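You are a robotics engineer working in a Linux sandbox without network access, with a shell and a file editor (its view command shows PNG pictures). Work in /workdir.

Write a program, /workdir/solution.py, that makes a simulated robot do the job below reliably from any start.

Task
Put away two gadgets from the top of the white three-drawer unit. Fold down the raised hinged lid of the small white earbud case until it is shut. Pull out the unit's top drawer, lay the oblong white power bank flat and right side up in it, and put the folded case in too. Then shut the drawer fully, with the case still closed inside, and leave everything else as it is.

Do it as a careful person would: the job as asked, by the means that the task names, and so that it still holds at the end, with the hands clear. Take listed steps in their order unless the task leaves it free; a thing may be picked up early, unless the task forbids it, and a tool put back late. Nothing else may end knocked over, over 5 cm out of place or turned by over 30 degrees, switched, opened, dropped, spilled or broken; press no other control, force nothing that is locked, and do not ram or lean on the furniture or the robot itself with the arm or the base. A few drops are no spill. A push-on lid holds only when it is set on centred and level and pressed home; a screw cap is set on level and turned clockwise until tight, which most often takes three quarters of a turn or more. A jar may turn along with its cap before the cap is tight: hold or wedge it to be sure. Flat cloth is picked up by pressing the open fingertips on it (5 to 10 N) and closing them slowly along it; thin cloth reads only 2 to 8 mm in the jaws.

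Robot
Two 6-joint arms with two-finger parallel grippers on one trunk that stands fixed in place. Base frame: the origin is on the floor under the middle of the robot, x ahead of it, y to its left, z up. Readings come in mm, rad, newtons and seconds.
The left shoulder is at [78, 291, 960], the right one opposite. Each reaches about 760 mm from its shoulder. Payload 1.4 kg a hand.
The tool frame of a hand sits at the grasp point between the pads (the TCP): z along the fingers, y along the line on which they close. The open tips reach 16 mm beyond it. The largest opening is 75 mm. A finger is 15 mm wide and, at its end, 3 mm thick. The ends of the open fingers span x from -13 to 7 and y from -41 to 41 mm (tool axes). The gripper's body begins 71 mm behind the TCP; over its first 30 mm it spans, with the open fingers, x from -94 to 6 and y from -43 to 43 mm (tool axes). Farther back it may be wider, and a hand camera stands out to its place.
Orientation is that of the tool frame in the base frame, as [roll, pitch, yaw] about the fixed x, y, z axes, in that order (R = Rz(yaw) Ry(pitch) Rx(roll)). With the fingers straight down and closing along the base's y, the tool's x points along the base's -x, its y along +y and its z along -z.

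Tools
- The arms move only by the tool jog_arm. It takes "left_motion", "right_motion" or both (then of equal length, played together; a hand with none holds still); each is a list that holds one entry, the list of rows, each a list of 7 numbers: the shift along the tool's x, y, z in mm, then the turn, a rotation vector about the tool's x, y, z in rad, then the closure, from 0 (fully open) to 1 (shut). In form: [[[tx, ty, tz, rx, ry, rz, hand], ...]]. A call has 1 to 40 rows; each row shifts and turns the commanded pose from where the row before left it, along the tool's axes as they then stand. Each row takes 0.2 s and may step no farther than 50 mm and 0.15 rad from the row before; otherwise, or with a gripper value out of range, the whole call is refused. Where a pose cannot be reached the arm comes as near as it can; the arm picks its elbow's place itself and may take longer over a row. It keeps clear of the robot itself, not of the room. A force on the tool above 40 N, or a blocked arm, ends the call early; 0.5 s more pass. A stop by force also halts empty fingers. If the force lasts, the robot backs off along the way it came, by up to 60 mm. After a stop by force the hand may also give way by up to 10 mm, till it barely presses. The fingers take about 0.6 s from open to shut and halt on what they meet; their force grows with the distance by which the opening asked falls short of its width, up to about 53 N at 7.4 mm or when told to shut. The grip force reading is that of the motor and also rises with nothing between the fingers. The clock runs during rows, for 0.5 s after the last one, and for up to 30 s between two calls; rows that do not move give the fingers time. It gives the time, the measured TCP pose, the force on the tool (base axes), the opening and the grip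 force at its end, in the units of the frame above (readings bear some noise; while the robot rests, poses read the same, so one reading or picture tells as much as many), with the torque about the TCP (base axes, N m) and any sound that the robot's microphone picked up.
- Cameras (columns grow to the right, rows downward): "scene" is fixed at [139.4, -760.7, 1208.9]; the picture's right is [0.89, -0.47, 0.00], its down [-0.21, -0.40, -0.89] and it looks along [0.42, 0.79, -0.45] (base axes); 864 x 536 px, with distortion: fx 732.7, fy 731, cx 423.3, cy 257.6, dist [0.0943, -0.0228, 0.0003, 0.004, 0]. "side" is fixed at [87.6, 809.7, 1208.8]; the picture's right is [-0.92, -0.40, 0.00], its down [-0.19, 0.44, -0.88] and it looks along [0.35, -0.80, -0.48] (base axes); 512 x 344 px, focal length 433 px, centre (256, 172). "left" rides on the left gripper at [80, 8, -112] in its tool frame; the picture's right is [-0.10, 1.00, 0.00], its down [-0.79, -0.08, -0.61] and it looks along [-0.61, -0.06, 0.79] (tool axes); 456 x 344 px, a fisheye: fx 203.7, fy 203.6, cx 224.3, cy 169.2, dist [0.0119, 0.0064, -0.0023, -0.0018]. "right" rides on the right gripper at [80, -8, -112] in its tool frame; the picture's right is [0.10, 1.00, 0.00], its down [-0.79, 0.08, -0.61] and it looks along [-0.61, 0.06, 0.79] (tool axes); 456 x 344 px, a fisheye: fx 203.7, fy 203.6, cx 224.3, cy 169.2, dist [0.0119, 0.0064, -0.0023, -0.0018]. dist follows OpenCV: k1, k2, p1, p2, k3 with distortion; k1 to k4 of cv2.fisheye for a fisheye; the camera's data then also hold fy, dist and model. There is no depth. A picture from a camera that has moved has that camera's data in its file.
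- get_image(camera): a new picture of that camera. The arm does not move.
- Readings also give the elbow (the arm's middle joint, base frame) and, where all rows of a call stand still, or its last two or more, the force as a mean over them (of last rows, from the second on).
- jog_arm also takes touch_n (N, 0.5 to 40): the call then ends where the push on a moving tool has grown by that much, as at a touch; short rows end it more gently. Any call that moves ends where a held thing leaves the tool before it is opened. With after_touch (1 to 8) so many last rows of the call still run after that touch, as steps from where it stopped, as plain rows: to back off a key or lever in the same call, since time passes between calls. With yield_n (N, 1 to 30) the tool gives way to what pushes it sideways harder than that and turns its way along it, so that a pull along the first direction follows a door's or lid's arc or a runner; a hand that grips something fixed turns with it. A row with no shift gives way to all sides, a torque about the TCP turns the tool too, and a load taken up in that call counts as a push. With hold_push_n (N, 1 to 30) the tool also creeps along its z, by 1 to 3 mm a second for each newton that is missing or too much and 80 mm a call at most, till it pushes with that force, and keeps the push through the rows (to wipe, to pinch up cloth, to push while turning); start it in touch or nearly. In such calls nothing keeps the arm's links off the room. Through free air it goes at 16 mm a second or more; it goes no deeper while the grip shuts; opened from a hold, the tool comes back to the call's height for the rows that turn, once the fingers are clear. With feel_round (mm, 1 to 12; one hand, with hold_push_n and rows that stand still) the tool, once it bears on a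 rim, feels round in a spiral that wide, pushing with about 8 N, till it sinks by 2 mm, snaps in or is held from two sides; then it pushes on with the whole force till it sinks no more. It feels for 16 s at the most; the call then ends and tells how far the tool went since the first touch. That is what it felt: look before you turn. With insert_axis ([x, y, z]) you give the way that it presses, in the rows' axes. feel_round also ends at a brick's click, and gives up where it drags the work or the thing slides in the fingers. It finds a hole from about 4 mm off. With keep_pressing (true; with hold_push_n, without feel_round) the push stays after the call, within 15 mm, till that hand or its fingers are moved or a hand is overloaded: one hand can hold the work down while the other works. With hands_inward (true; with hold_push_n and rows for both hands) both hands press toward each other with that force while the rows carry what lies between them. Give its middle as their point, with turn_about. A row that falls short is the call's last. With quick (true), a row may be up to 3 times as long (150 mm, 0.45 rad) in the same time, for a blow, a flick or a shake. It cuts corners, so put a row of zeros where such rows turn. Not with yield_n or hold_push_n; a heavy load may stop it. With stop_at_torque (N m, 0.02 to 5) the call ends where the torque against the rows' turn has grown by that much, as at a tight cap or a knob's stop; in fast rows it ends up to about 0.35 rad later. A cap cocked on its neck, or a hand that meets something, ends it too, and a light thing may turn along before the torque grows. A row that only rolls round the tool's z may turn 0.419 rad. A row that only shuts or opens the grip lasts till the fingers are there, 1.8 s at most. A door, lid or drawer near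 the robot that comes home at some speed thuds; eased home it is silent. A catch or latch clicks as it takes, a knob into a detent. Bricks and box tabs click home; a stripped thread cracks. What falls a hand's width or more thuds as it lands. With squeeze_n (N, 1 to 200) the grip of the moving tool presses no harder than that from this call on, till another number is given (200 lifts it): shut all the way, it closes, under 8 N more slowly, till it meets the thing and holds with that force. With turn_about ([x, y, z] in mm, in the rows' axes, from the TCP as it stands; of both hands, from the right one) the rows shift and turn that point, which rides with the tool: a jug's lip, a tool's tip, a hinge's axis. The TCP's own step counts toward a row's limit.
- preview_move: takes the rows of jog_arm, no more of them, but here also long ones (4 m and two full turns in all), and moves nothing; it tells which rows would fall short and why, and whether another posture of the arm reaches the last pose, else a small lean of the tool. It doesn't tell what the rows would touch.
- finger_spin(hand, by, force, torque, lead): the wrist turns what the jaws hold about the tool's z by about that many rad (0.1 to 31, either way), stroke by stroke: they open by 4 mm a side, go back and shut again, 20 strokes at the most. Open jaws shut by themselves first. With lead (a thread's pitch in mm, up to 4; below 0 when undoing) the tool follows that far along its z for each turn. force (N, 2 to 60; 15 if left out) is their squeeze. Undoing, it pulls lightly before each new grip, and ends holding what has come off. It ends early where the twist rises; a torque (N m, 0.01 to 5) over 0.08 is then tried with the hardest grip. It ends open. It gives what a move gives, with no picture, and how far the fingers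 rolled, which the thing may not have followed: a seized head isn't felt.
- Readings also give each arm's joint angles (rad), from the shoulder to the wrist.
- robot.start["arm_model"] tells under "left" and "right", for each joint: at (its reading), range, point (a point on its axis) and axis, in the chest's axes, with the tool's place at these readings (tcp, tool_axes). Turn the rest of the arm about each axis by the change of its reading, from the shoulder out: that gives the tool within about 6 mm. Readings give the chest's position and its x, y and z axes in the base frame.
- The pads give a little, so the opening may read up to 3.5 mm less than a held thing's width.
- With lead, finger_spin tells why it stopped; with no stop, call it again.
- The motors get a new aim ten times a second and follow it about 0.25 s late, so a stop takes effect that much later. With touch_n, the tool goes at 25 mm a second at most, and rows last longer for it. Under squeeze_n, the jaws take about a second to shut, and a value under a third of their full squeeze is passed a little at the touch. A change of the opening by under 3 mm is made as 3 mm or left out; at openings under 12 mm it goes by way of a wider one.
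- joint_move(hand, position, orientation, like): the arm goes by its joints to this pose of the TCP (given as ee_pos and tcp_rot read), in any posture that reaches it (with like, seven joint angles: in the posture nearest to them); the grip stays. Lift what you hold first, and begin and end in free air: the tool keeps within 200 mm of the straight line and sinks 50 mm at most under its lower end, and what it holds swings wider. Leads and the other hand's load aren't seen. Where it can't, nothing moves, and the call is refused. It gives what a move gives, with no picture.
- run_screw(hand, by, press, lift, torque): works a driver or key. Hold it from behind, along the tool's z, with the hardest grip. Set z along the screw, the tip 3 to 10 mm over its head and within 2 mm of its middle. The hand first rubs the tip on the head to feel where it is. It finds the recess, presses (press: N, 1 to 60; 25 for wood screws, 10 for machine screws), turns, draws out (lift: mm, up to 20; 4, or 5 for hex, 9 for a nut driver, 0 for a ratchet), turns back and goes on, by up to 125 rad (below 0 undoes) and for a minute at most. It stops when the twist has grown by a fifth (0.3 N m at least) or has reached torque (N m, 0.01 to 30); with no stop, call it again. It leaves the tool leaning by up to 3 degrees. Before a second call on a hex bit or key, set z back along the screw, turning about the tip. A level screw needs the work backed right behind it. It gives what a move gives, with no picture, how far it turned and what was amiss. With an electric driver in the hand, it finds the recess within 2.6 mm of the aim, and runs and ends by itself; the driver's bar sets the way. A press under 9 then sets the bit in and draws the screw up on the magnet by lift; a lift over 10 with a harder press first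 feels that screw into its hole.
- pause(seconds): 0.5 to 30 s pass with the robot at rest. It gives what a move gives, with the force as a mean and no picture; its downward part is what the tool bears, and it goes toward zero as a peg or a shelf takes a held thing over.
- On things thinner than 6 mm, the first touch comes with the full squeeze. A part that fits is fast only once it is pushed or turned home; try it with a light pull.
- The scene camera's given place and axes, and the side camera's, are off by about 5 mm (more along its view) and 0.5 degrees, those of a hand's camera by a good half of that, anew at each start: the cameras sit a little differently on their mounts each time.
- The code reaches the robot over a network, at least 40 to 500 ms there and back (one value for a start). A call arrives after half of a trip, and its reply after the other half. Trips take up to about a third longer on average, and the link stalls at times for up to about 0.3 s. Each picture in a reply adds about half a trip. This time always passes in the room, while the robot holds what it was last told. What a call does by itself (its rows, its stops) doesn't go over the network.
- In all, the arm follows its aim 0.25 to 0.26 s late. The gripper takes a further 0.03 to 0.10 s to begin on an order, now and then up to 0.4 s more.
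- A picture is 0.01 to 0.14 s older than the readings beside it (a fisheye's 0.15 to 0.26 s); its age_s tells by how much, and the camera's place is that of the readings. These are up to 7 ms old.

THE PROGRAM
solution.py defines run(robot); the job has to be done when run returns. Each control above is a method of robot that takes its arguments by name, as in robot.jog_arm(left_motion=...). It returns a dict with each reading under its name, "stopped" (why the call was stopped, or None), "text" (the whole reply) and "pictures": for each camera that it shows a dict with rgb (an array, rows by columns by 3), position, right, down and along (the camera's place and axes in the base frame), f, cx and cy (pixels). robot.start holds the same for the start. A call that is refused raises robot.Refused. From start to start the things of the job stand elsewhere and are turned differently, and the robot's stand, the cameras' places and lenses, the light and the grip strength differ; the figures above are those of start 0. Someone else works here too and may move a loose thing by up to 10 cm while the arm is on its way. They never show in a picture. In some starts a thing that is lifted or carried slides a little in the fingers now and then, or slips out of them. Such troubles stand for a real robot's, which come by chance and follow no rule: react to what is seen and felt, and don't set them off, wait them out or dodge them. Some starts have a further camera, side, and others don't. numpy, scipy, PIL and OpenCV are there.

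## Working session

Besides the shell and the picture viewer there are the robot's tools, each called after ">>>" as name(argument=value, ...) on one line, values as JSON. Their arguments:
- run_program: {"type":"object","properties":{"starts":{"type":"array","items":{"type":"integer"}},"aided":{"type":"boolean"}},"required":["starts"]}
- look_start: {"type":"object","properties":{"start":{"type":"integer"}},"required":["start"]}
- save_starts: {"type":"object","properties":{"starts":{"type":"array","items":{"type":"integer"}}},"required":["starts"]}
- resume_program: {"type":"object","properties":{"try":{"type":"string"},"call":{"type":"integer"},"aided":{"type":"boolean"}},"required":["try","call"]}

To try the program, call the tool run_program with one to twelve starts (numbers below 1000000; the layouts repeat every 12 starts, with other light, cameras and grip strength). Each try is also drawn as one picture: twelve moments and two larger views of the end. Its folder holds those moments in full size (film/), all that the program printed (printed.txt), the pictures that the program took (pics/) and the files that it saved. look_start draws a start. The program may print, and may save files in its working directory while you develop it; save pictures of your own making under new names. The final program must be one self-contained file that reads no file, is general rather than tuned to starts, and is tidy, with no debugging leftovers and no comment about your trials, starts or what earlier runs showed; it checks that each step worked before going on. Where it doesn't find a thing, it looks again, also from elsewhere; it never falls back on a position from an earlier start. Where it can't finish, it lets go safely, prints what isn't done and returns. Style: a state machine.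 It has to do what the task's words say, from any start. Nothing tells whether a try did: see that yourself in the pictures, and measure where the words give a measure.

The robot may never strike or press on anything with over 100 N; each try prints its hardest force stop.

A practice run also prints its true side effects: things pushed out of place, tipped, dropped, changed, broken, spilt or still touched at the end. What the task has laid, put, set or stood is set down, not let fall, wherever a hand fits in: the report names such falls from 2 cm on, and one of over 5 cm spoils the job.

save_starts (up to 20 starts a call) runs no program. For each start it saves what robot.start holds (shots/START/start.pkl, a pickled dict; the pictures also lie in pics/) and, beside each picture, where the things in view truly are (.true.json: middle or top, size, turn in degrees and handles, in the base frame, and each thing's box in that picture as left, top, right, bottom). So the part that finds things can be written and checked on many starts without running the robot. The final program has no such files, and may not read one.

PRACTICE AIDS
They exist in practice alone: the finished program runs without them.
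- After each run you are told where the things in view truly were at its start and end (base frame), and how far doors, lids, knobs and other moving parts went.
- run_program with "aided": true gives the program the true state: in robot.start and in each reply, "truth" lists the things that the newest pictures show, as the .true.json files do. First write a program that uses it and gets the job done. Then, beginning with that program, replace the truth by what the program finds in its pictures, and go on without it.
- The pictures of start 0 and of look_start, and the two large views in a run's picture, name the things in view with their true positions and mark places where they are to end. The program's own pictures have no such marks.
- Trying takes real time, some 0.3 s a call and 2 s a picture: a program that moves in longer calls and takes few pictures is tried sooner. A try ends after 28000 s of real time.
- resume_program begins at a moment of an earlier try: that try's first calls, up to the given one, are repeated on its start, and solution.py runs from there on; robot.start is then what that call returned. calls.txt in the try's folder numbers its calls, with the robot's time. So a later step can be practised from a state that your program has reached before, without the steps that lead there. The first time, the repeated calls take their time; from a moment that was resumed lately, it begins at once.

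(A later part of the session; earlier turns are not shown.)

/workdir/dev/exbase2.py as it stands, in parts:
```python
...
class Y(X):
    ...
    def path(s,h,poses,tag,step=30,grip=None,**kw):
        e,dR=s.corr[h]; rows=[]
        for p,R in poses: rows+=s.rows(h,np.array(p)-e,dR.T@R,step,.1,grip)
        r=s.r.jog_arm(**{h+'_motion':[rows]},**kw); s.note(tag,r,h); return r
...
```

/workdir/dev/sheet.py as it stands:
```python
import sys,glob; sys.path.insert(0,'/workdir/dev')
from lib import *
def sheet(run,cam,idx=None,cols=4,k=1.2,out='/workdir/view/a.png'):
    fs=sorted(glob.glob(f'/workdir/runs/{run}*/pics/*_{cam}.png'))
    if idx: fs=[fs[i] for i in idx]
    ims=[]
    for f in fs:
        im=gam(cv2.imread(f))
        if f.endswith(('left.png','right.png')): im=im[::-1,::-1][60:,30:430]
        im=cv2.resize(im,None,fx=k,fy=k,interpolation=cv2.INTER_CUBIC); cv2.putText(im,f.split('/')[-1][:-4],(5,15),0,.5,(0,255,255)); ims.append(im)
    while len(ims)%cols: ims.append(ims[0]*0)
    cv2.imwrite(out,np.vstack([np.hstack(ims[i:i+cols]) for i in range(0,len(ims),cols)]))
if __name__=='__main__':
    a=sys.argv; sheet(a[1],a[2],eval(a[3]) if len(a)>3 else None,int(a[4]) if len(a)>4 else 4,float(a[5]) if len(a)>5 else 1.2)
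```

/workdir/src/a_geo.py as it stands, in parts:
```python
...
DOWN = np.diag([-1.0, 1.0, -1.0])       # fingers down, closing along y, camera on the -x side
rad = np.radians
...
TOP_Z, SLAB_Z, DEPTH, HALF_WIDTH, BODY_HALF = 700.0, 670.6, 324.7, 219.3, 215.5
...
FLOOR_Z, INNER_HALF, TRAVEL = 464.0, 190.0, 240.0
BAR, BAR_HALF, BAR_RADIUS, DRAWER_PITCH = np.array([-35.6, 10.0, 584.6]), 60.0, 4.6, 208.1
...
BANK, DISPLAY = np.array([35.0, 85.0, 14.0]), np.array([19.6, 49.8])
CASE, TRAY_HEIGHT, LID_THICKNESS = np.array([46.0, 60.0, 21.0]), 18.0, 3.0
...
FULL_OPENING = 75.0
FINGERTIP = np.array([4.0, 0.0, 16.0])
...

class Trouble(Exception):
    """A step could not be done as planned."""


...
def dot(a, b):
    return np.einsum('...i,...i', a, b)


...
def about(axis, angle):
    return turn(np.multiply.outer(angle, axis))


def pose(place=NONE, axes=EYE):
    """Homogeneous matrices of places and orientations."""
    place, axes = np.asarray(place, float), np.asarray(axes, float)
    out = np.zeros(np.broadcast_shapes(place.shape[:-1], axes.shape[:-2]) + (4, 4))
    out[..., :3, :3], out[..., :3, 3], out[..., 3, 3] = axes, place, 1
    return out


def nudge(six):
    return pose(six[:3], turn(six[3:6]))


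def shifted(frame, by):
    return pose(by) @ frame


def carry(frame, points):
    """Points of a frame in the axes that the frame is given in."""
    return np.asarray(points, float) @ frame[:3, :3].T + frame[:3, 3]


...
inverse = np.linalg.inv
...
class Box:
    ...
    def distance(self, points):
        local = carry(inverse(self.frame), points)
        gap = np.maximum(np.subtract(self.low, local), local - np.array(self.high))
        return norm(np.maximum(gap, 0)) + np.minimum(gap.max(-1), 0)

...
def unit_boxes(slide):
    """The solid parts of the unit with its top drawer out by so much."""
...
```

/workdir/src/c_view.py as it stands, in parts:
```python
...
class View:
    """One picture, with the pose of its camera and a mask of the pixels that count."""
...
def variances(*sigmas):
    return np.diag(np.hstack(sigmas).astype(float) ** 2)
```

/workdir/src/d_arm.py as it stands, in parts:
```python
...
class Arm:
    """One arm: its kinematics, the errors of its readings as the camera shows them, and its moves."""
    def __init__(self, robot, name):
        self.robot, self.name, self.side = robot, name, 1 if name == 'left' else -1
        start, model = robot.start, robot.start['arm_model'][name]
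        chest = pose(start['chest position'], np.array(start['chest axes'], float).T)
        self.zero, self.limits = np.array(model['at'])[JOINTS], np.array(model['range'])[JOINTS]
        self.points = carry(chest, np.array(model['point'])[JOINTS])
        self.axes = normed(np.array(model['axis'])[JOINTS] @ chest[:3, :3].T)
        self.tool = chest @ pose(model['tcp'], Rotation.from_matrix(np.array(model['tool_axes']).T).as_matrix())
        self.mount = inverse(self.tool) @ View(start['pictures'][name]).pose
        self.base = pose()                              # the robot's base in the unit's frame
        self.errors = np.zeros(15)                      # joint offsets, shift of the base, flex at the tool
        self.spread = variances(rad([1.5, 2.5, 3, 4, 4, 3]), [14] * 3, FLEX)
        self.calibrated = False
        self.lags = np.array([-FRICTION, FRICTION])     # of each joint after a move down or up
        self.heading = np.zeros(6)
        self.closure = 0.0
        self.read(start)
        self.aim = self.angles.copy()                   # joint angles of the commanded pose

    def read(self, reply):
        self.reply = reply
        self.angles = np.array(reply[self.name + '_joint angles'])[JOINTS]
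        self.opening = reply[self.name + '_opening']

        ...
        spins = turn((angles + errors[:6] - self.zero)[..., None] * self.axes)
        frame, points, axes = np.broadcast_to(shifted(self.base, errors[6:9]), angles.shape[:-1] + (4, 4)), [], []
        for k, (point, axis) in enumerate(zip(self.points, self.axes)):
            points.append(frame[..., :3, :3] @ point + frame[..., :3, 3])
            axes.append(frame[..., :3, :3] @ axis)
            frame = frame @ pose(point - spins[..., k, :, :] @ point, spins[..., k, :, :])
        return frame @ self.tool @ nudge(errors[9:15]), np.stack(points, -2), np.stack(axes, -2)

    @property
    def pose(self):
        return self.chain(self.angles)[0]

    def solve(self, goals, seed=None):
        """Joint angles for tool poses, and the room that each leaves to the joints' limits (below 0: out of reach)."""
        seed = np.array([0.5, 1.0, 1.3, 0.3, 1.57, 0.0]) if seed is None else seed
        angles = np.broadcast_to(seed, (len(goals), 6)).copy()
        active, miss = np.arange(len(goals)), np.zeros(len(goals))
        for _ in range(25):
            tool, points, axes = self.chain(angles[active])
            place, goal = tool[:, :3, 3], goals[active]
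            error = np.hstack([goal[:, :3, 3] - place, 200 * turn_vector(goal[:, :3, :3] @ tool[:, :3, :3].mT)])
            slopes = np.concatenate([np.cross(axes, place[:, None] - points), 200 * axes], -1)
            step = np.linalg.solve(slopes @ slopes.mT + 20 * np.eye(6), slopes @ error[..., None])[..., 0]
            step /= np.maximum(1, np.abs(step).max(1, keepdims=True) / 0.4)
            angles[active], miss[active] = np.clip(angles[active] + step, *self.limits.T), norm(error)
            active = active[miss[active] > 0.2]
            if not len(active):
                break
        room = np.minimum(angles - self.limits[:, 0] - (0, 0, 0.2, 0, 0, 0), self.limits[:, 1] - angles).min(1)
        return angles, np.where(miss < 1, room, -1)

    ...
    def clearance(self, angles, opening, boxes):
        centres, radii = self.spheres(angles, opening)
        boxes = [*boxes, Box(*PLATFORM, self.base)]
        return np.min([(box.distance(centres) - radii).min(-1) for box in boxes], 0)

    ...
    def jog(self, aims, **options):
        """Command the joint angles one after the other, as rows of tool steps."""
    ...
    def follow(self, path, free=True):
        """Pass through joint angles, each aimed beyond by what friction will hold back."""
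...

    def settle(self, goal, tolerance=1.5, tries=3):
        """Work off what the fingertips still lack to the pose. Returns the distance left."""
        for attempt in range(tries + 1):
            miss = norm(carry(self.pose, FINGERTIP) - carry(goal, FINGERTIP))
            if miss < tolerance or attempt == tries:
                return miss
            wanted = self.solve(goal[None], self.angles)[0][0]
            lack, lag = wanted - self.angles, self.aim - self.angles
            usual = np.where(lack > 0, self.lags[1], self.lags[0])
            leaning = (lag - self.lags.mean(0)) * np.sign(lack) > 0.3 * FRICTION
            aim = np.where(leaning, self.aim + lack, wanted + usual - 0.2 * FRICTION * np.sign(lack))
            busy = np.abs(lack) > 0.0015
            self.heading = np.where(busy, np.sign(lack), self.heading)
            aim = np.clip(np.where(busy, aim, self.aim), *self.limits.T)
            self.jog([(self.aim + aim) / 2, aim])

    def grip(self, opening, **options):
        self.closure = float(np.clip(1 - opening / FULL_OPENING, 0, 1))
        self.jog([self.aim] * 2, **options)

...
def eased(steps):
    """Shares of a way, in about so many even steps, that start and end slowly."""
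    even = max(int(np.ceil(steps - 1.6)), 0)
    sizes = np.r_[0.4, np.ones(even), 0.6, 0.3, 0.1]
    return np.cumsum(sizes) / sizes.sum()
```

View /workdir/view/b.png

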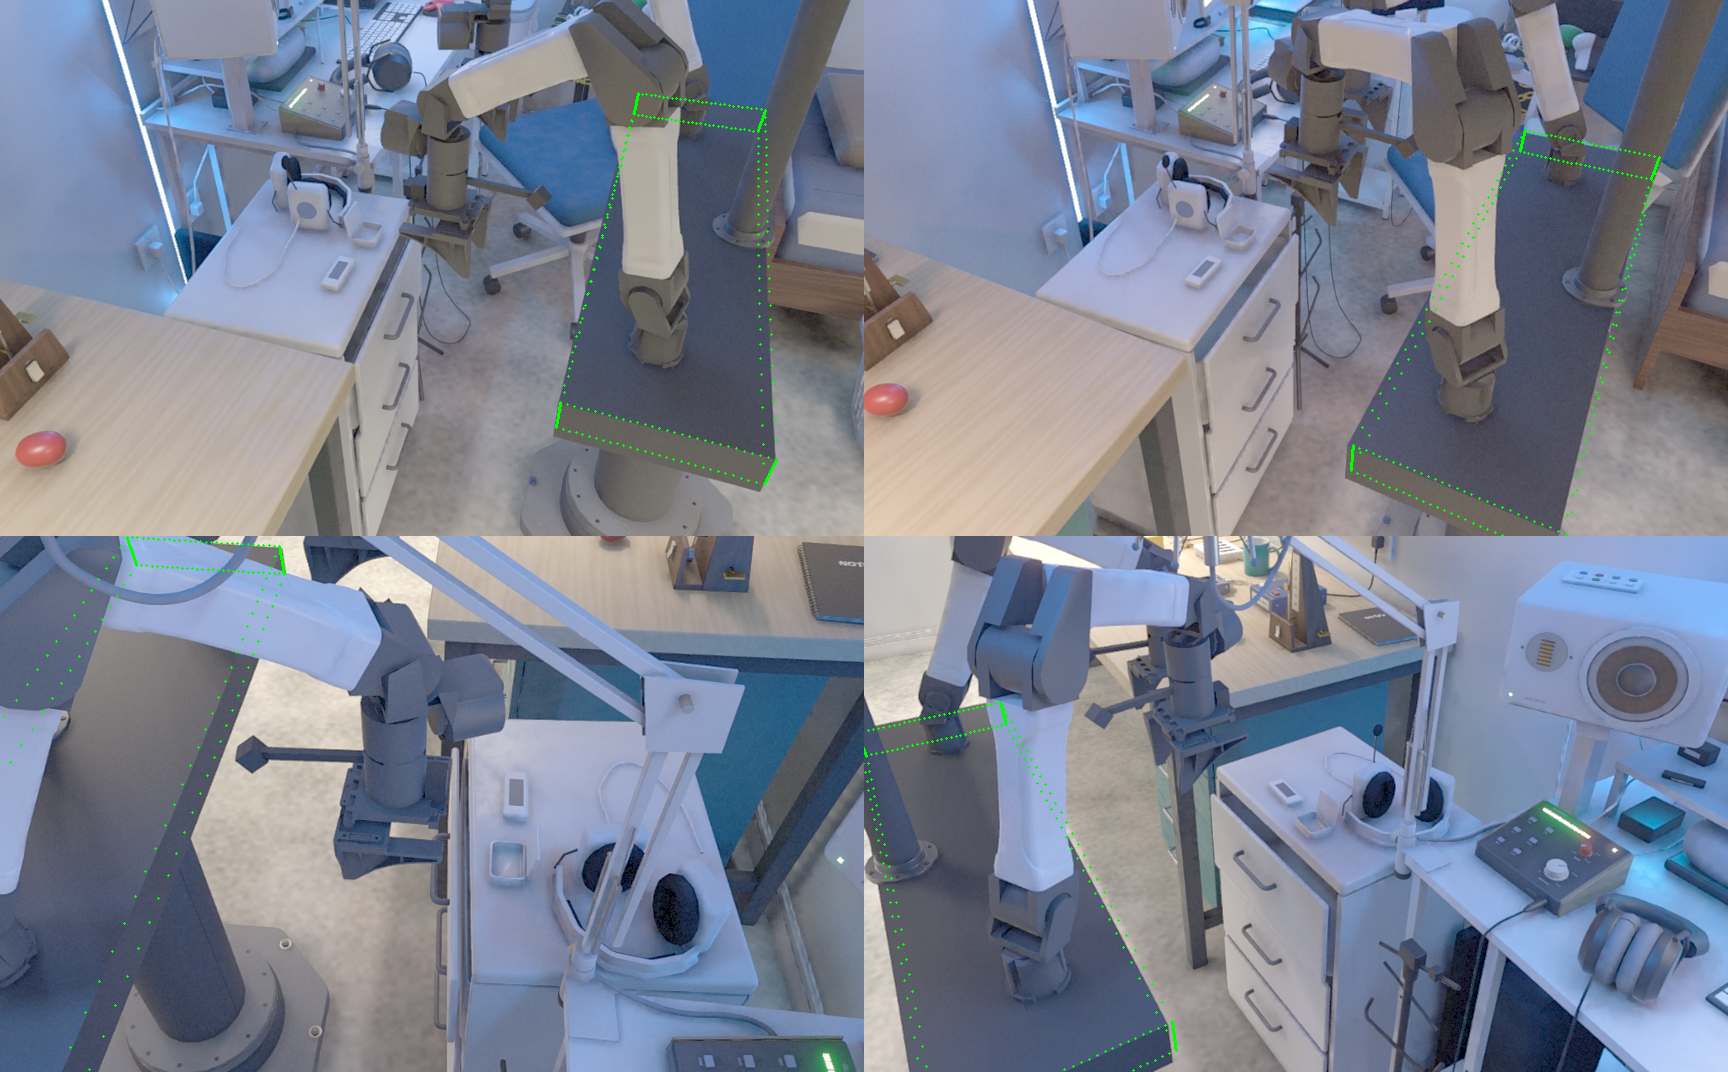

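View /workdir/view/a.png

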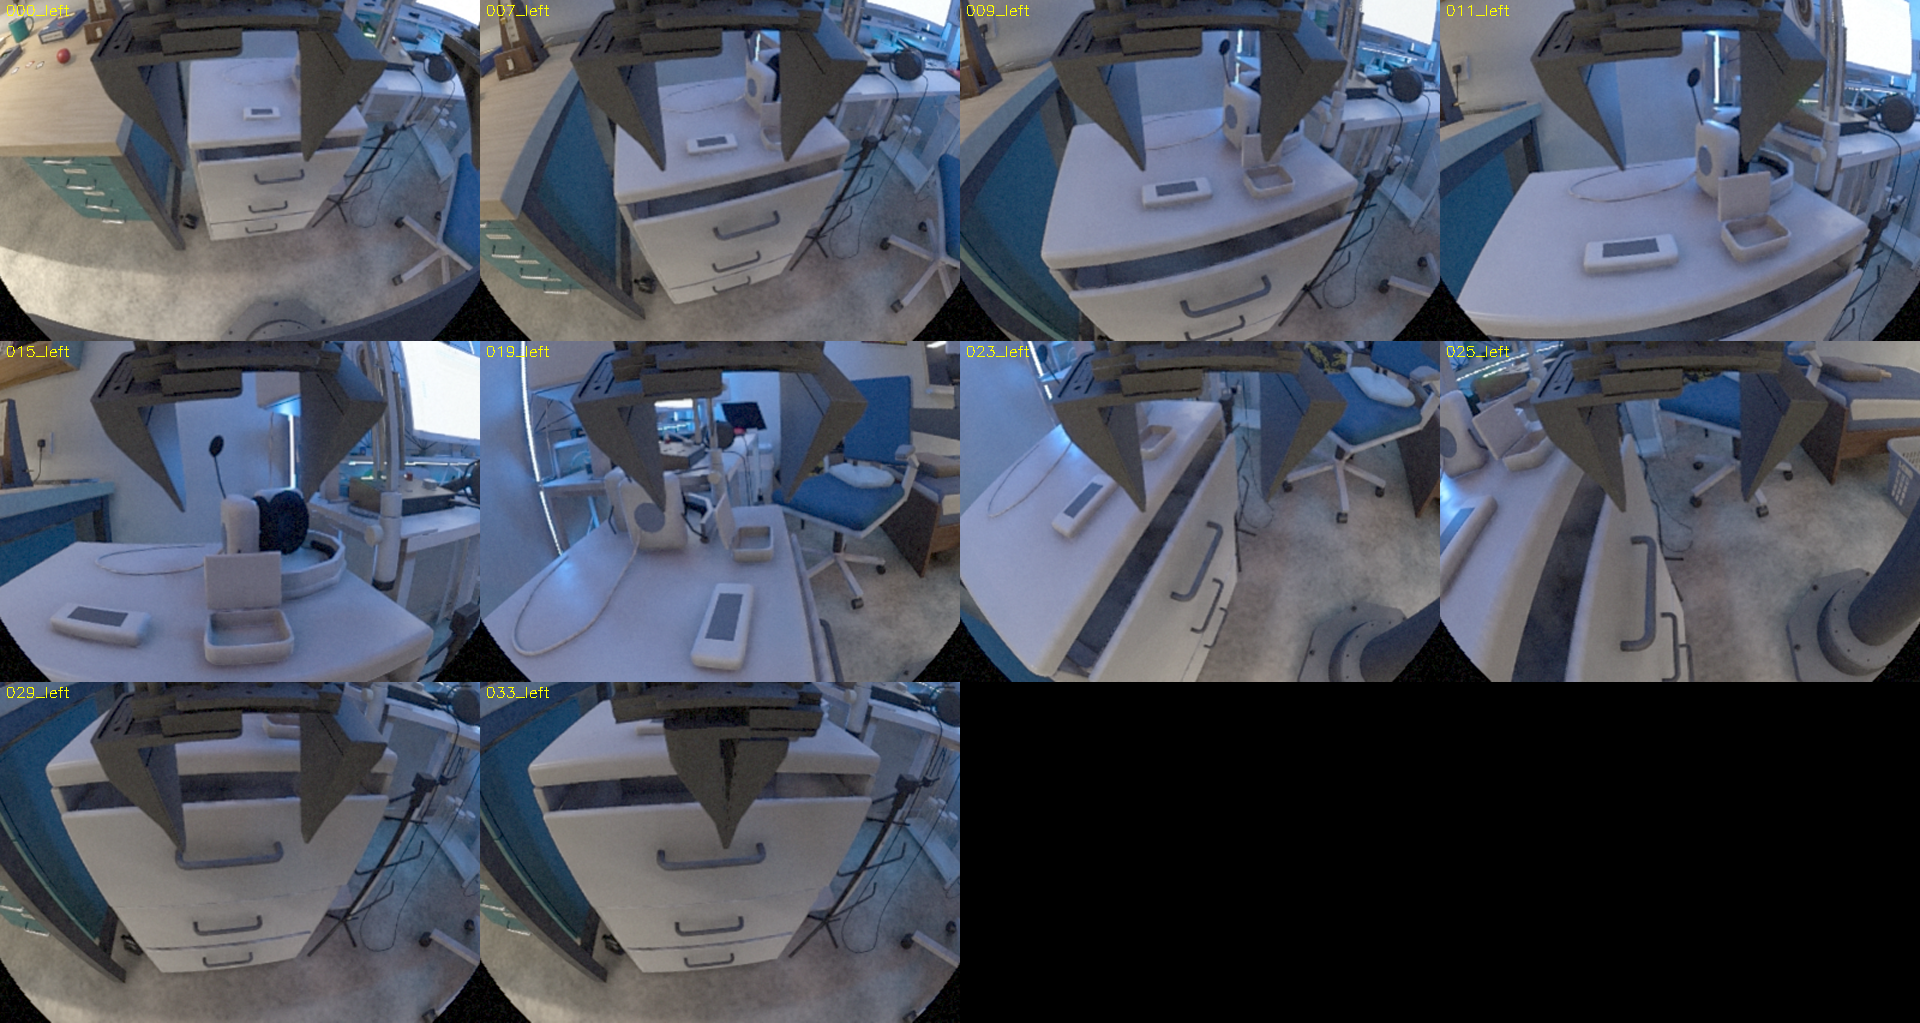

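```bash
cd /workdir; python3 dev/sheet.py 004 right "[0,1,2,3,5,7,12,13]" 4 1.2; python3 - <<'E'
import pickle
s,log=pickle.load(open('runs/004_start0/log.pkl','rb'))
print(s.keys())
print(s['arm_model']['left'])
for t,h,r,c in log[:8]: print(t,h,list(r.keys()))
print(log[0][2]['text'])
print({k:v for k,v in log[4][2]['pictures']['right'].items() if k!='rgb'} if 'pictures' in log[4][2] and log[4][2]['pictures'] else None)
print(s['truth'])
E
```

```text
dict_keys(['stopped', 'text', 't', 'left_ee_pos', 'left_tcp_rot', 'left_force', 'left_ft_torque', 'left_opening', 'left_gripper_force', 'left_joint angles', 'left_elbow', 'right_ee_pos', 'right_tcp_rot', 'right_force', 'right_ft_torque', 'right_opening', 'right_gripper_force', 'right_joint angles', 'right_elbow', 'chest position', 'chest axes', 'truth', 'pictures', 'arm_model'])
{'at': [0.46286, 0.13875, 0.0, 1.66051, 1.3556, 1.5783, 0.45955], 'range': [[-2.58309, 3.01942], [-1.53589, 2.05949], [0.0, 0.0], [0.03491, 3.05433], [-1.53589, 1.53589], [0.03491, 3.10669], [-2.05949, 2.05949]], 'point': [[60.0, 300.0, -40.9], [77.9, 291.0, 0.0], [77.9, 291.0, 0.0], [110.6, 274.7, 261.5], [336.3, 162.1, 264.4], [370.7, 145.0, 189.9], [335.1, 163.0, 155.1]], 'axis': [[0.0, 0.0, -1.0], [0.4465, 0.8948, 0.0], [0.0, 0.0, 0.0], [0.4465, 0.8948, 0.0], [0.4465, 0.8948, 0.0], [0.8947, -0.4464, -0.0133], [0.0086, -0.0127, 0.9999]], 'slides': [False, False, False, False, False, False, False], 'tcp': [290.0, 164.8, 24.5], 'tool_axes': [[-1.0, 0.0032, 0.0086], [0.0033, 0.9999, 0.0126], [-0.0086, 0.0127, -0.9999]]}
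park left ['stopped', 'text', 't', 'left_ee_pos', 'left_tcp_rot', 'left_force', 'left_ft_torque', 'left_opening', 'left_gripper_force', 'left_joint angles', 'left_elbow', 'right_ee_pos', 'right_tcp_rot', 'right_force', 'right_ft_torque', 'right_opening', 'right_gripper_force', 'right_joint angles', 'right_elbow', "left joints allow a turn about the tool's z of", 'chest position', 'chest axes', 'heard', 'truth', 'pictures']
a right ['stopped', 'text', 't', 'left_ee_pos', 'left_tcp_rot', 'left_force', 'left_ft_torque', 'left_opening', 'left_gripper_force', 'left_joint angles', 'left_elbow', 'right_ee_pos', 'right_tcp_rot', 'right_force', 'right_ft_torque', 'right_opening', 'right_gripper_force', 'right_joint angles', 'right_elbow', "right joints allow a turn about the tool's z of", 'chest position', 'chest axes', 'truth', 'pictures']
b right ['stopped', 'text', 't', 'left_ee_pos', 'left_tcp_rot', 'left_force', 'left_ft_torque', 'left_opening', 'left_gripper_force', 'left_joint angles', 'left_elbow', 'right_ee_pos', 'right_tcp_rot', 'right_force', 'right_ft_torque', 'right_opening', 'right_gripper_force', 'right_joint angles', 'right_elbow', "right joints allow a turn about the tool's z of", 'chest position', 'chest axes', 'truth', 'pictures']
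pause right ['stopped', 'text', 't', 'left_ee_pos', 'left_tcp_rot', 'left_force', 'left_mean force', 'left_ft_torque', 'left_opening', 'left_gripper_force', 'left_joint angles', 'left_elbow', 'right_ee_pos', 'right_tcp_rot', 'right_force', 'right_mean force', 'right_ft_torque', 'right_opening', 'right_gripper_force', 'right_joint angles', 'right_elbow', 'chest position', 'chest axes', 'truth', 'pictures']
b right ['stopped', 'text', 'taken', 'truth', 'pictures']
c right ['stopped', 'text', 't', 'left_ee_pos', 'left_tcp_rot', 'left_force', 'left_ft_torque', 'left_opening', 'left_gripper_force', 'left_joint angles', 'left_elbow', 'right_ee_pos', 'right_tcp_rot', 'right_force', 'right_ft_torque', 'right_opening', 'right_gripper_force', 'right_joint angles', 'right_elbow', "right joints allow a turn about the tool's z of", 'chest position', 'chest axes', 'truth', 'pictures']
pause right ['stopped', 'text', 't', 'left_ee_pos', 'left_tcp_rot', 'left_force', 'left_mean force', 'left_ft_torque', 'left_opening', 'left_gripper_force', 'left_joint angles', 'left_elbow', 'right_ee_pos', 'right_tcp_rot', 'right_force', 'right_mean force', 'right_ft_torque', 'right_opening', 'right_gripper_force', 'right_joint angles', 'right_elbow', 'chest position', 'chest axes', 'truth', 'pictures']
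c right ['stopped', 'text', 'taken', 'truth', 'pictures']
t: 1.4
left_ee_pos: [329.7, 259.8, 963.1]
left_tcp_rot: [3.136, 0.012, -3.138]
left_force: [0.2, -1.6, 3.4]
left_ft_torque: [0.06, 0.09, 0.05]
left_opening: 75.0
left_gripper_force: 0.1
left_joint angles: [0.131, 0.161, 0.0, 1.717, 1.253, 1.578, 0.134]
left_elbow: [122.0, 292.1, 1221.0]
right_ee_pos: [260.9, -82.1, 985.6]
right_tcp_rot: [3.131, 0.002, -3.141]
right_force: [-0.4, -0.1, -0.4]
right_ft_torque: [-0.03, -0.01, 0.01]
right_opening: 75.0
right_gripper_force: 0.1
right_joint angles: [0.724, 0.204, 0.0, 1.578, 1.353, 1.564, 0.724]
right_elbow: [114.9, -251.0, 1218.0]
left joints allow a turn about the tool's z of: [2.269, -1.92]
chest position: [0.1, 0.1, 959.9]
chest axes: [[1.0, 0.0, 0.0], [0.0, 1.0, 0.0], [0.0, 0.0, 1.0]]
heard: thud
{'position': array([466.6, -46.7, 833.4]), 'right': array([-0.0784,  0.9951, -0.0595]), 'down': array([0.175 , 0.0725, 0.9819]), 'along': array([ 0.9814,  0.0665, -0.1799]), 'f': 203.7, 'cx': 224.3, 'cy': 169.2, 'fy': 203.6, 'dist': array([ 0.0119,  0.0064, -0.0023, -0.0018]), 'model': 'fisheye', 'age_s': 0.17}
[{'name': 'earbud case lid', 'centre': [619.0, -40.0, 741.0], 'handles': [[624.0, -40.0, 763.0]], 'moves': 'turns', 'axis': [0.0, 1.0, 0.0], 'pivot': [613.0, -40.0, 718.0], 'now': 100.0, 'shut_open': [0.0, 100.0]}, {'name': 'white unit top drawer', 'centre': [625.0, 31.0, 531.0], 'handles': [[491.0, 33.0, 585.0]], 'moves': 'slides', 'axis': [-1.0, -0.06, 0.0], 'now': 12.0, 'shut_open': [0.0, 240.0]}, {'name': 'white power bank', 'centre': [600.0, 80.0, 707.0], 'size': [85.0, 35.0, 14.0], 'yaw': -90.0, 'tilt': 0, 'foot_top_z': [700.0, 714.0]}, {'name': 'white unit top drawer', 'top': [688.0, 35.0, 464.0], 'size': [380.0, 280.0], 'yaw': -86.0}, {'name': 'earbud case',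 'centre': [590.0, -40.0, 709.0], 'size': [60.0, 46.0, 18.0], 'yaw': -90.0, 'tilt': 0, 'foot_top_z': [700.0, 718.0]}, {'name': 'microphone arm lower link', 'centre': [671.0, -210.0, 990.0], 'handles': [[663.0, -211.0, 969.0]], 'moves': 'turns', 'axis': [-0.08, 1.0, 0.0], 'pivot': [665.0, -209.0, 785.0], 'now': -0.0, 'shut_open': [-10.0, 25.0]}]
```

View /workdir/view/a.png

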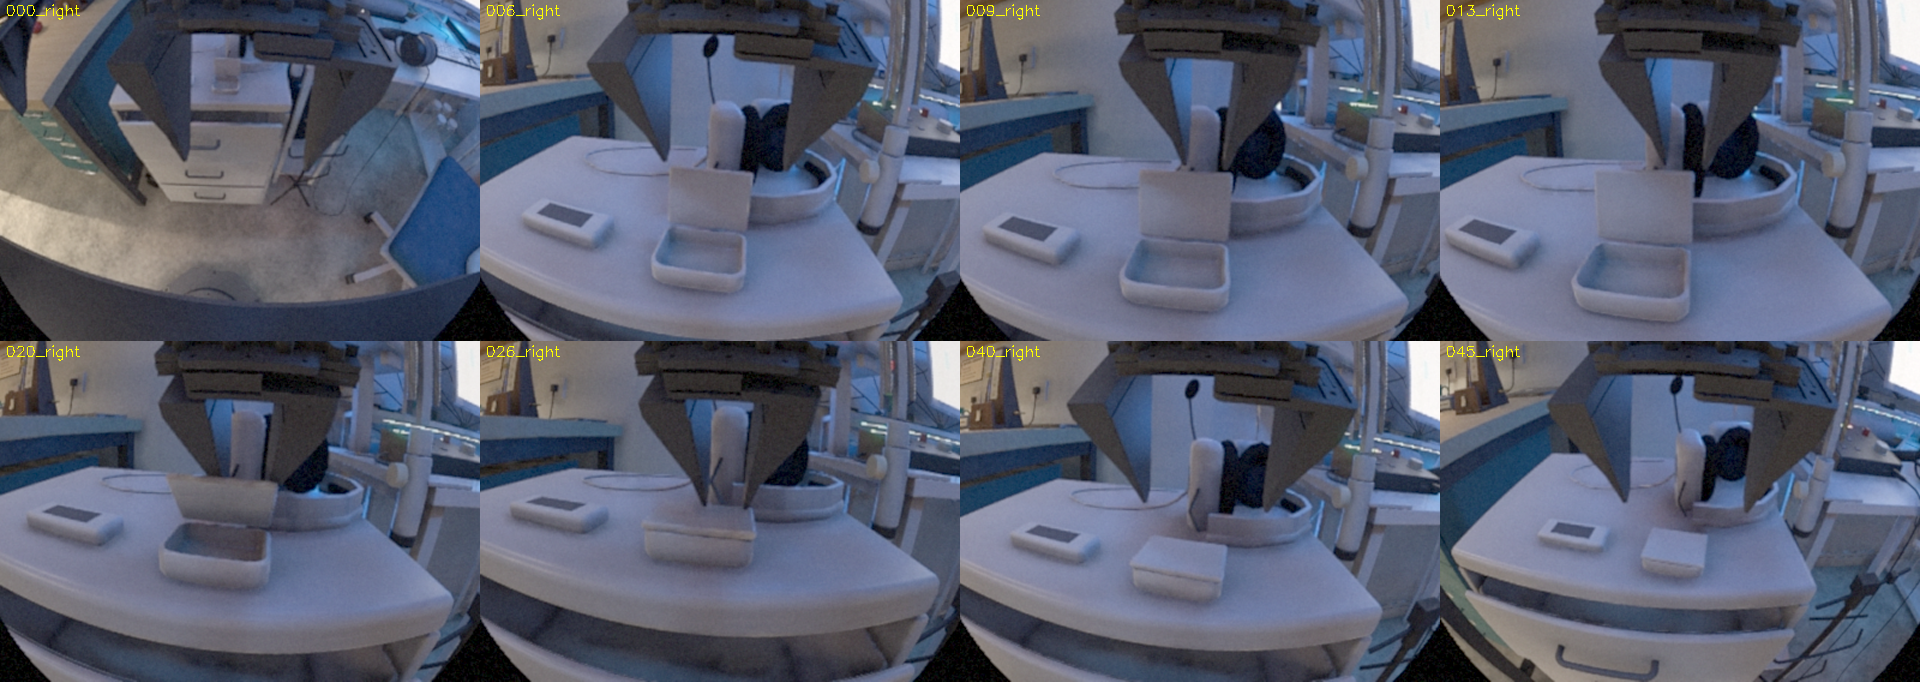

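```bash
cd /workdir; python3 - <<'E'
import re
p='src/d_arm.py'; s=open(p).read()
s=s.replace("""        self.calibrated = False
""","""        self.mount_errors = np.zeros(6), variances([2.5] * 3, [rad(0.3)] * 3)
        self.last_look = None                           # the tool's pose at the last look that fitted
""")
s=s.replace("self.mount = inverse(self.tool) @ View(start['pictures'][name]).pose","self.given_mount = inverse(self.tool) @ View(start['pictures'][name]).pose")
s=s.replace("""    def solve(self, goals""","""    @property
    def mount(self):
        return self.given_mount @ nudge(self.mount_errors[0])

    def solve(self, goals""")
s=s.replace("""    # moves
""","""    def strain(self, poses, opening, boxes, margin=25.0):
        \"\"\"A cost for tool poses, which grows near the joints' limits and near the boxes.\"\"\"
        angles, room = self.solve(poses.reshape(-1, 4, 4))
        gap = self.clearance(angles, opening, boxes) / margin
        cost = 4 * np.maximum(1 - room / 0.3, 0) ** 2 + 4 * np.maximum(1 - gap, 0) ** 2
        return np.where((room > 0.04) & (gap > 0.1), cost, np.inf).reshape(poses.shape[:-2])

    # moves
""")
s=s.replace("""    def settle(self""","""    def swing(self, angles):
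        \"\"\"Go to joint angles by turning the joints evenly.\"\"\"
        way = angles - self.angles
        if np.abs(way).max() > 0.03:
            self.follow(self.angles + np.outer(eased(np.abs(way * (1.5, 1.5, 1.3, 1, 1, 0.8)).max() / 0.11), way))

    def settle(self""")
s=s.replace("""    def grip(self""","""    def press(self, way, behind, limit):
        \"\"\"Creep on till something holds the hand back by so many mm, and tell whether it did.\"\"\"
        start, stride = self.pose, 4.0
        step = self.solve(shifted(start, way * stride)[None], self.angles)[0][0] - self.angles
        for asked in np.arange(stride, limit + stride, stride):
            self.jog(np.clip([self.aim + step / 2, self.aim + step], *self.limits.T))
            if asked - dot(carry(self.pose, FINGERTIP) - carry(start, FINGERTIP), way) > behind:
                return True
        return False

    def relax(self):
        \"\"\"Stop pushing on whatever the hand touches.\"\"\"
        aim = self.angles + self.lags.mean(0)
        self.jog([(self.aim + aim) / 2, aim])

    def grip(self""")
open(p,'w').write(s)
E
cat > src/f_plan.py <<'E'


# ---------------------------------------------------------------- plans

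def hand_axes(yaw, lean, cant=0.0):
    """With no yaw the fingers close along y, lean toward +x and cant toward +y."""
    return about(Z, yaw) @ about(X, cant) @ about(Y, -np.asarray(lean)) @ DOWN


def tip_poses(points, axes):
    return pose(points - axes @ FINGERTIP, axes)


def grid(*ranges):
    return np.array(list(product(*ranges)), float).T


def cheapest(options, what):
    """The plan of least cost among (cost, plan) pairs."""
    cost, plan = min(options, key=lambda option: option[0], default=(np.inf, None))
    if not np.isfinite(cost):
        raise OutOfReach(f'no arm can {what}')
    return plan


def lid_stroke(case, axes, angles):
    """Tool poses that draw the lid along: first the fingers' edge bears on its rim, then the tips on its face."""
    axes = case.frame[:3, :3].T @ axes
    lean = np.arctan2(axes[..., 0, 2], -axes[..., 2, 2])
    poses = []
    for angle in angles:
        over_rim = np.clip((angle + lean - np.pi / 2) / 0.2 + 0.5, 0, 1)[..., None]
        on_lid = carry(lid_frame(angle), (-CASE[0], 0, LID_THICKNESS)) + (1 - over_rim) * 14 * lid_frame(angle)[:3, 0]
        on_finger = np.array([7.0, 0.0, 16.0]) - over_rim * 14 * Z
        poses.append(case.frame @ pose(on_lid - (axes @ on_finger[..., None])[..., 0], axes))
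    return np.array(poses)


def plan_fold(arms, case, boxes):
    """The arm, the hand's axes and the way behind the lid."""
    yaw, lean = grid(rad(np.arange(-180, 180, 15)), rad(np.arange(0, 56, 5)))
    axes, options = hand_axes(case.yaw + yaw, lean), []
    stroke = lid_stroke(case, axes, [case.lid, 0])
    stroke[0, :, :3, 3] += 10 * case.frame[:3, 0] + 6 * Z
    for arm in arms:
        cost = arm.strain(stroke, FOLD_OPENING, boxes).sum(0) + 6 * np.sin(yaw) ** 2 + lean ** 2
        options.append((cost.min(), (arm, axes[cost.argmin()])))
    return cheapest(options, 'reach behind the lid')


def bar_poses(slide, axes, along):
    return pose(BAR - X * slide + np.multiply.outer(along, Y), axes)


def plan_stroke(arms, start, ends, boxes):
    """The arm that moves the drawer by its handle, the hand's first and last pose, and where the drawer ends."""
    lean, cant = grid(rad(np.arange(-20, 46, 5)), rad(np.arange(-10, 36, 5)))
    change = np.subtract.outer(lean, lean) ** 2 + np.subtract.outer(cant, cant) ** 2
    options = []
    for arm, side in product(arms, (-1, 1)):
        axes, along = hand_axes(side * np.pi / 2, lean, -side * cant), np.full(len(lean), 15.0 * arm.side)

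        def strain(slide):
            poses = bar_poses(slide, axes, along)
            cost = arm.strain(poses, 0, boxes) + arm.strain(poses, BAR_OPENING, unit_boxes(slide), 10)
            return poses, cost + lean ** 2 + cant ** 2

        first, first_cost = strain(start)
        for rank, end in enumerate(ends):
            last, last_cost = strain(end)
            cost = np.add.outer(first_cost, last_cost) + 12 * change + rank
            i, k = np.unravel_index(cost.argmin(), cost.shape)
            options.append((cost[i, k], (arm, first[i], last[k], end)))
    return cheapest(options, 'move the drawer')


@dataclass
class Grasp:
    arm: Arm
    hold: np.ndarray        # the tool's pose in the gadget's frame
    width: float
    lean: float

    @property
    def opening(self):
        return min(self.width + 24, FULL_OPENING)


def rank_grasps(arms, gadget, boxes):
    """Grasps that can be reached, the best first."""
    options = []
    for arm, quarter in product(arms, range(4)):
        width, length = gadget.size[1 - quarter % 2], gadget.size[quarter % 2]
        if width > FULL_OPENING - 10:
            continue
        skews = rad(np.arange(-24, 25, 6)) if width < 50 else rad([-6, 0, 6])
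        skew, lean, along = grid(skews, rad(np.arange(-15, 51, 5)), np.array([-0.15, 0, 0.15]) * length)
        points = np.outer(along, about(Z, quarter * np.pi / 2) @ X) + 3 * Z
        holds = tip_poses(points, hand_axes(quarter * np.pi / 2 + skew, lean))
        cost = arm.strain(gadget.frame @ holds, min(width + 24, FULL_OPENING), boxes)
        cost += (skew / rad(12)) ** 2 + lean ** 2 + (along / 18) ** 2
        for k in np.argsort(cost)[:4]:
            options.append((cost[k], Grasp(arm, holds[k], width, lean[k])))
    return [grasp for cost, grasp in sorted(options, key=lambda option: option[0]) if np.isfinite(cost)]


def plan_lay(grasp, gadget, slide, boxes, others):
    """The gadget's frame on the drawer's floor."""
    x, y, yaw = grid(-slide / 2 + np.array([-25, 0, 25]), np.arange(-120, 121, 30), rad(np.arange(0, 360, 15)))
    frames = pose(np.c_[x, y, np.full_like(x, FLOOR_Z)], about(Z, yaw))
    corners = gadget.corners @ frames[:, :3, :3].mT + frames[:, None, :3, 3]
    gap = np.min([-corners[..., 0], corners[..., 0] + slide, INNER_HALF - np.abs(corners[..., 1]),
                  *(box.distance(corners) for box in others)], (0, 2))
    cost = np.where(gap > 15, 3 * np.maximum(1 - gap / 60, 0) ** 2, np.inf)
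    cost += 0.3 * np.abs((yaw - gadget.yaw + np.pi) % (2 * np.pi) - np.pi) + np.abs(y - gadget.frame[1, 3]) / 200
    for height in (0, 130, TOP_Z + CARRY_HEIGHT - FLOOR_Z):
        free = np.isfinite(cost)
        if free.any():
            cost[free] += grasp.arm.strain(shifted(frames[free], Z * height) @ grasp.hold, grasp.opening, boxes + others, 35)
    return frames[cost.argmin()] if np.isfinite(cost.min()) else None
E
cat > src/e_gadget.py <<'E'


# ---------------------------------------------------------------- gadgets

def lid_frame(angle):
    return pose((CASE[0] / 2, 0, TRAY_HEIGHT), about(Y, angle))


@dataclass
class Gadget:
    name: str
    size: np.ndarray
    frame: np.ndarray = None    # at the middle of the underside
    lid: float = 0.0
    laid: bool = False          # set down in the drawer and seen there

    @property
    def yaw(self):
        return np.arctan2(self.frame[1, 0], self.frame[0, 0])

    @property
    def corners(self):
        return np.array(list(product((-0.5, 0.5), (-0.5, 0.5), (0, 1)))) * self.size

    @property
    def in_drawer(self):
        return self.frame[2, 3] < SLAB_Z

    @property
    def box(self):
        return Box(self.corners[0], self.corners[-1] + Z * CASE[0] * np.sin(self.lid), self.frame)
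E
python3 - <<'E'
p='/workdir/src/a_geo.py'; s=open(p).read()
s=s.replace('''class Trouble(Exception):
    """A step could not be done as planned."""
''','''# Ways of working
FOLD_OPENING, BAR_OPENING, CARRY_HEIGHT = 18.0, 24.0, 18.0


class Trouble(Exception):
    """A step could not be done as planned."""


class OutOfReach(Trouble):
    """No arm can take the poses that a step needs."""
''').replace('''860))


# Ways''','''860))

# Ways''')
open(p,'w').write(s)
E
cat > dev/core.py <<'E'
import sys,time,glob,pickle,os; sys.path.insert(0,'/workdir/dev')
from lib import start,gam
for _f in sorted(glob.glob('/workdir/src/*.py')): exec(compile(open(_f).read(),_f,'exec'))
np.set_printoptions(precision=1,suppress=True,linewidth=170)
class Fake:
    def __init__(s,st): s.start=st
def true_unit(i): return pose([539.3-50*(i%12==5),25.7+50*(i%12==1),0],about(Z,rad(3.5)))
def describe(T):
    R=T[:3,:3]; y=R[:,1]; yaw=np.arctan2(-y[0],y[1]); z=about(Z,-yaw)@R[:,2]
    return f'{T[:3,3]} yaw {np.degrees(yaw):.0f} lean {np.degrees(np.arcsin(z[0])):.0f} cant {np.degrees(np.arcsin(y[2])):.0f}'
E
cat > dev/t_plan.py <<'E'
exec(open('/workdir/dev/core.py').read())
for i in (0,1,5):
    r=Fake(start(i)); arms=[Arm(r,n) for n in('left','right')]; U=true_unit(i); U0=true_unit(0)
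    for a in arms: a.base=inverse(U)
    bank=Gadget('bank',BANK,inverse(U0)@pose([600,80,700])); case=Gadget('case',CASE,inverse(U0)@pose([590,-40,700]),rad(100))
    t=time.time(); a,ax=plan_fold(arms,case,unit_boxes(12)+[bank.box]); S=lid_stroke(case,ax,rad([100,50,0]))
    print(i,'fold',a.name,describe(S[0]),a.solve(S)[1]*10,round(time.time()-t,1)); case.lid=0
    t=time.time(); a,f,l,e=plan_stroke(arms,12,[230,220,210,200,190,180],[]); q,room=a.solve(np.array([f,l]))
    print('  pull',a.name,describe(f),describe(l),e,room*10,a.clearance(q[0],24,unit_boxes(12)).round(),a.clearance(q[1],24,[]).round(),round(time.time()-t,1))
    a,f,l,_=plan_stroke(arms,e,[0],[]); q,room=a.solve(np.array([f,l])); print('  push',a.name,describe(f),describe(l),room*10,a.clearance(q[1],24,unit_boxes(0)).round())
    others=[]
    for g,o in((bank,[case.box]),(case,[])):
        t=time.time(); G=rank_grasps(arms,g,unit_boxes(e)+o)
        for k in G[:3]: print('  ',g.name,k.arm.name,describe(k.hold),k.arm.solve((g.frame@k.hold)[None])[1]*10)
        F=plan_lay(G[0],g,e,unit_boxes(e),others); q,room=G[0].arm.solve((F@G[0].hold)[None])
        print('   lay',F[:3,3],describe(F@G[0].hold),room*10,G[0].arm.clearance(q,G[0].opening,unit_boxes(e)),round(time.time()-t,1)); g.frame=F; others=[g.box]
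E
python3 dev/t_plan.py
```

```text
0 fold right [ 84.5 -71.  768.8] yaw -4 lean 40 cant 0 [5.8 9.3 9.7] 0.1
  pull left [-47.6  25.  584.6] yaw -90 lean -10 cant 25 [-265.6   25.   584.6] yaw -90 lean -10 cant 20 230 [4.8 7.7] 9.0 23.0 0.7
  push left [-265.6   25.   584.6] yaw -90 lean -10 cant 20 [-35.6  25.  584.6] yaw -90 lean -10 cant 25 [7.7 4.4] 9.0
   bank left [-0.8  7.2 17.8] yaw -84 lean 40 cant 0 [3.5]
   bank left [-0.9  8.4 17.1] yaw -84 lean 45 cant 0 [4.8]
   bank left [-0.8 19.9 17.8] yaw -84 lean 40 cant 0 [3.9]
   lay [-140.  -30.  464.] [-140.8  -22.8  481.8] yaw -84 lean 40 cant 0 [4.1] [31.4] 0.2
   case right [-3.1  0.  19.2] yaw -0 lean 25 cant 0 [2.6]
   case right [-4.5  0.  18.9] yaw -0 lean 30 cant 0 [6.1]
   case right [-10.    0.   19.2] yaw -0 lean 25 cant 0 [4.1]
   lay [-140.   60.  464.] [-140.    56.9  483.2] yaw 90 lean 25 cant 0 [2.5] [30.6] 0.2
1 fold left [ 84.  -71.  769.1] yaw -4 lean 45 cant 0 [6.  9.3 9.5] 0.1
  pull left [-47.6  25.  584.6] yaw -90 lean -15 cant 25 [-265.6   25.   584.6] yaw -90 lean -15 cant 25 230 [5.3 7.7] 8.0 16.0 1.0
  push left [-265.6   25.   584.6] yaw -90 lean -15 cant 25 [-35.6  25.  584.6] yaw -90 lean -15 cant 25 [7.7 5. ] 8.0
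   bank left [-0.8  8.  17.4] yaw 96 lean -15 cant 0 [2.3]
   bank left [-0.6  5.9 18.4] yaw -84 lean 35 cant 0 [3.5]
   bank left [-0.8  7.2 17.8] yaw -84 lean 40 cant 0 [4.5]
   lay [-140.   30.  464.] [-138.7   37.9  481.4] yaw 81 lean -15 cant 0 [2.7] [31.4] 0.3
   case left [-4.5  0.  18.9] yaw -0 lean 30 cant 0 [3.5]
   case left [-5.9  0.  18.4] yaw -0 lean 35 cant 0 [6.4]
   case right [-5.9  0.  18.4] yaw -0 lean 35 cant 0 [4.8]
   lay [-115.  -90.  464.] [-116.2  -85.6  482.9] yaw -75 lean 30 cant 0 [3.7] [36.3] 0.3
5 fold right [ 85.5 -71.1 768. ] yaw -4 lean 30 cant 0 [ 6.6  9.7 10.3] 0.1
  pull left [-47.6  25.  584.6] yaw -90 lean -10 cant 25 [-225.6   25.   584.6] yaw -90 lean -10 cant 20 190 [6.1 7.8] 9.0 13.0 0.9
  push left [-225.6   25.   584.6] yaw -90 lean -10 cant 20 [-35.6  25.  584.6] yaw -90 lean -10 cant 25 [7.8 5.8] 9.0
   bank left [ 0.   0.3 19.5] yaw -90 lean 15 cant 0 [3.4]
   bank left [ 0.   1.7 19.4] yaw -90 lean 20 cant 0 [5.1]
   bank left [ 0.   3.1 19.2] yaw -90 lean 25 cant 0 [6.2]
   lay [-120.   30.  464.] [-120.    30.3  483.5] yaw -90 lean 15 cant 0 [4.9] [18.6] 0.3
   case right [-0.3  0.  19.5] yaw -0 lean 15 cant 0 [3.6]
   case right [-1.7  0.  19.4] yaw -0 lean 20 cant 0 [6.7]
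   case right [-0.  -1.7 19.4] yaw 90 lean 20 cant 0 [4.1]
   lay [-95. -90. 464.] [-95.1 -89.7 483.5] yaw -75 lean 15 cant 0 [2.1] [4.2] 0.3
```

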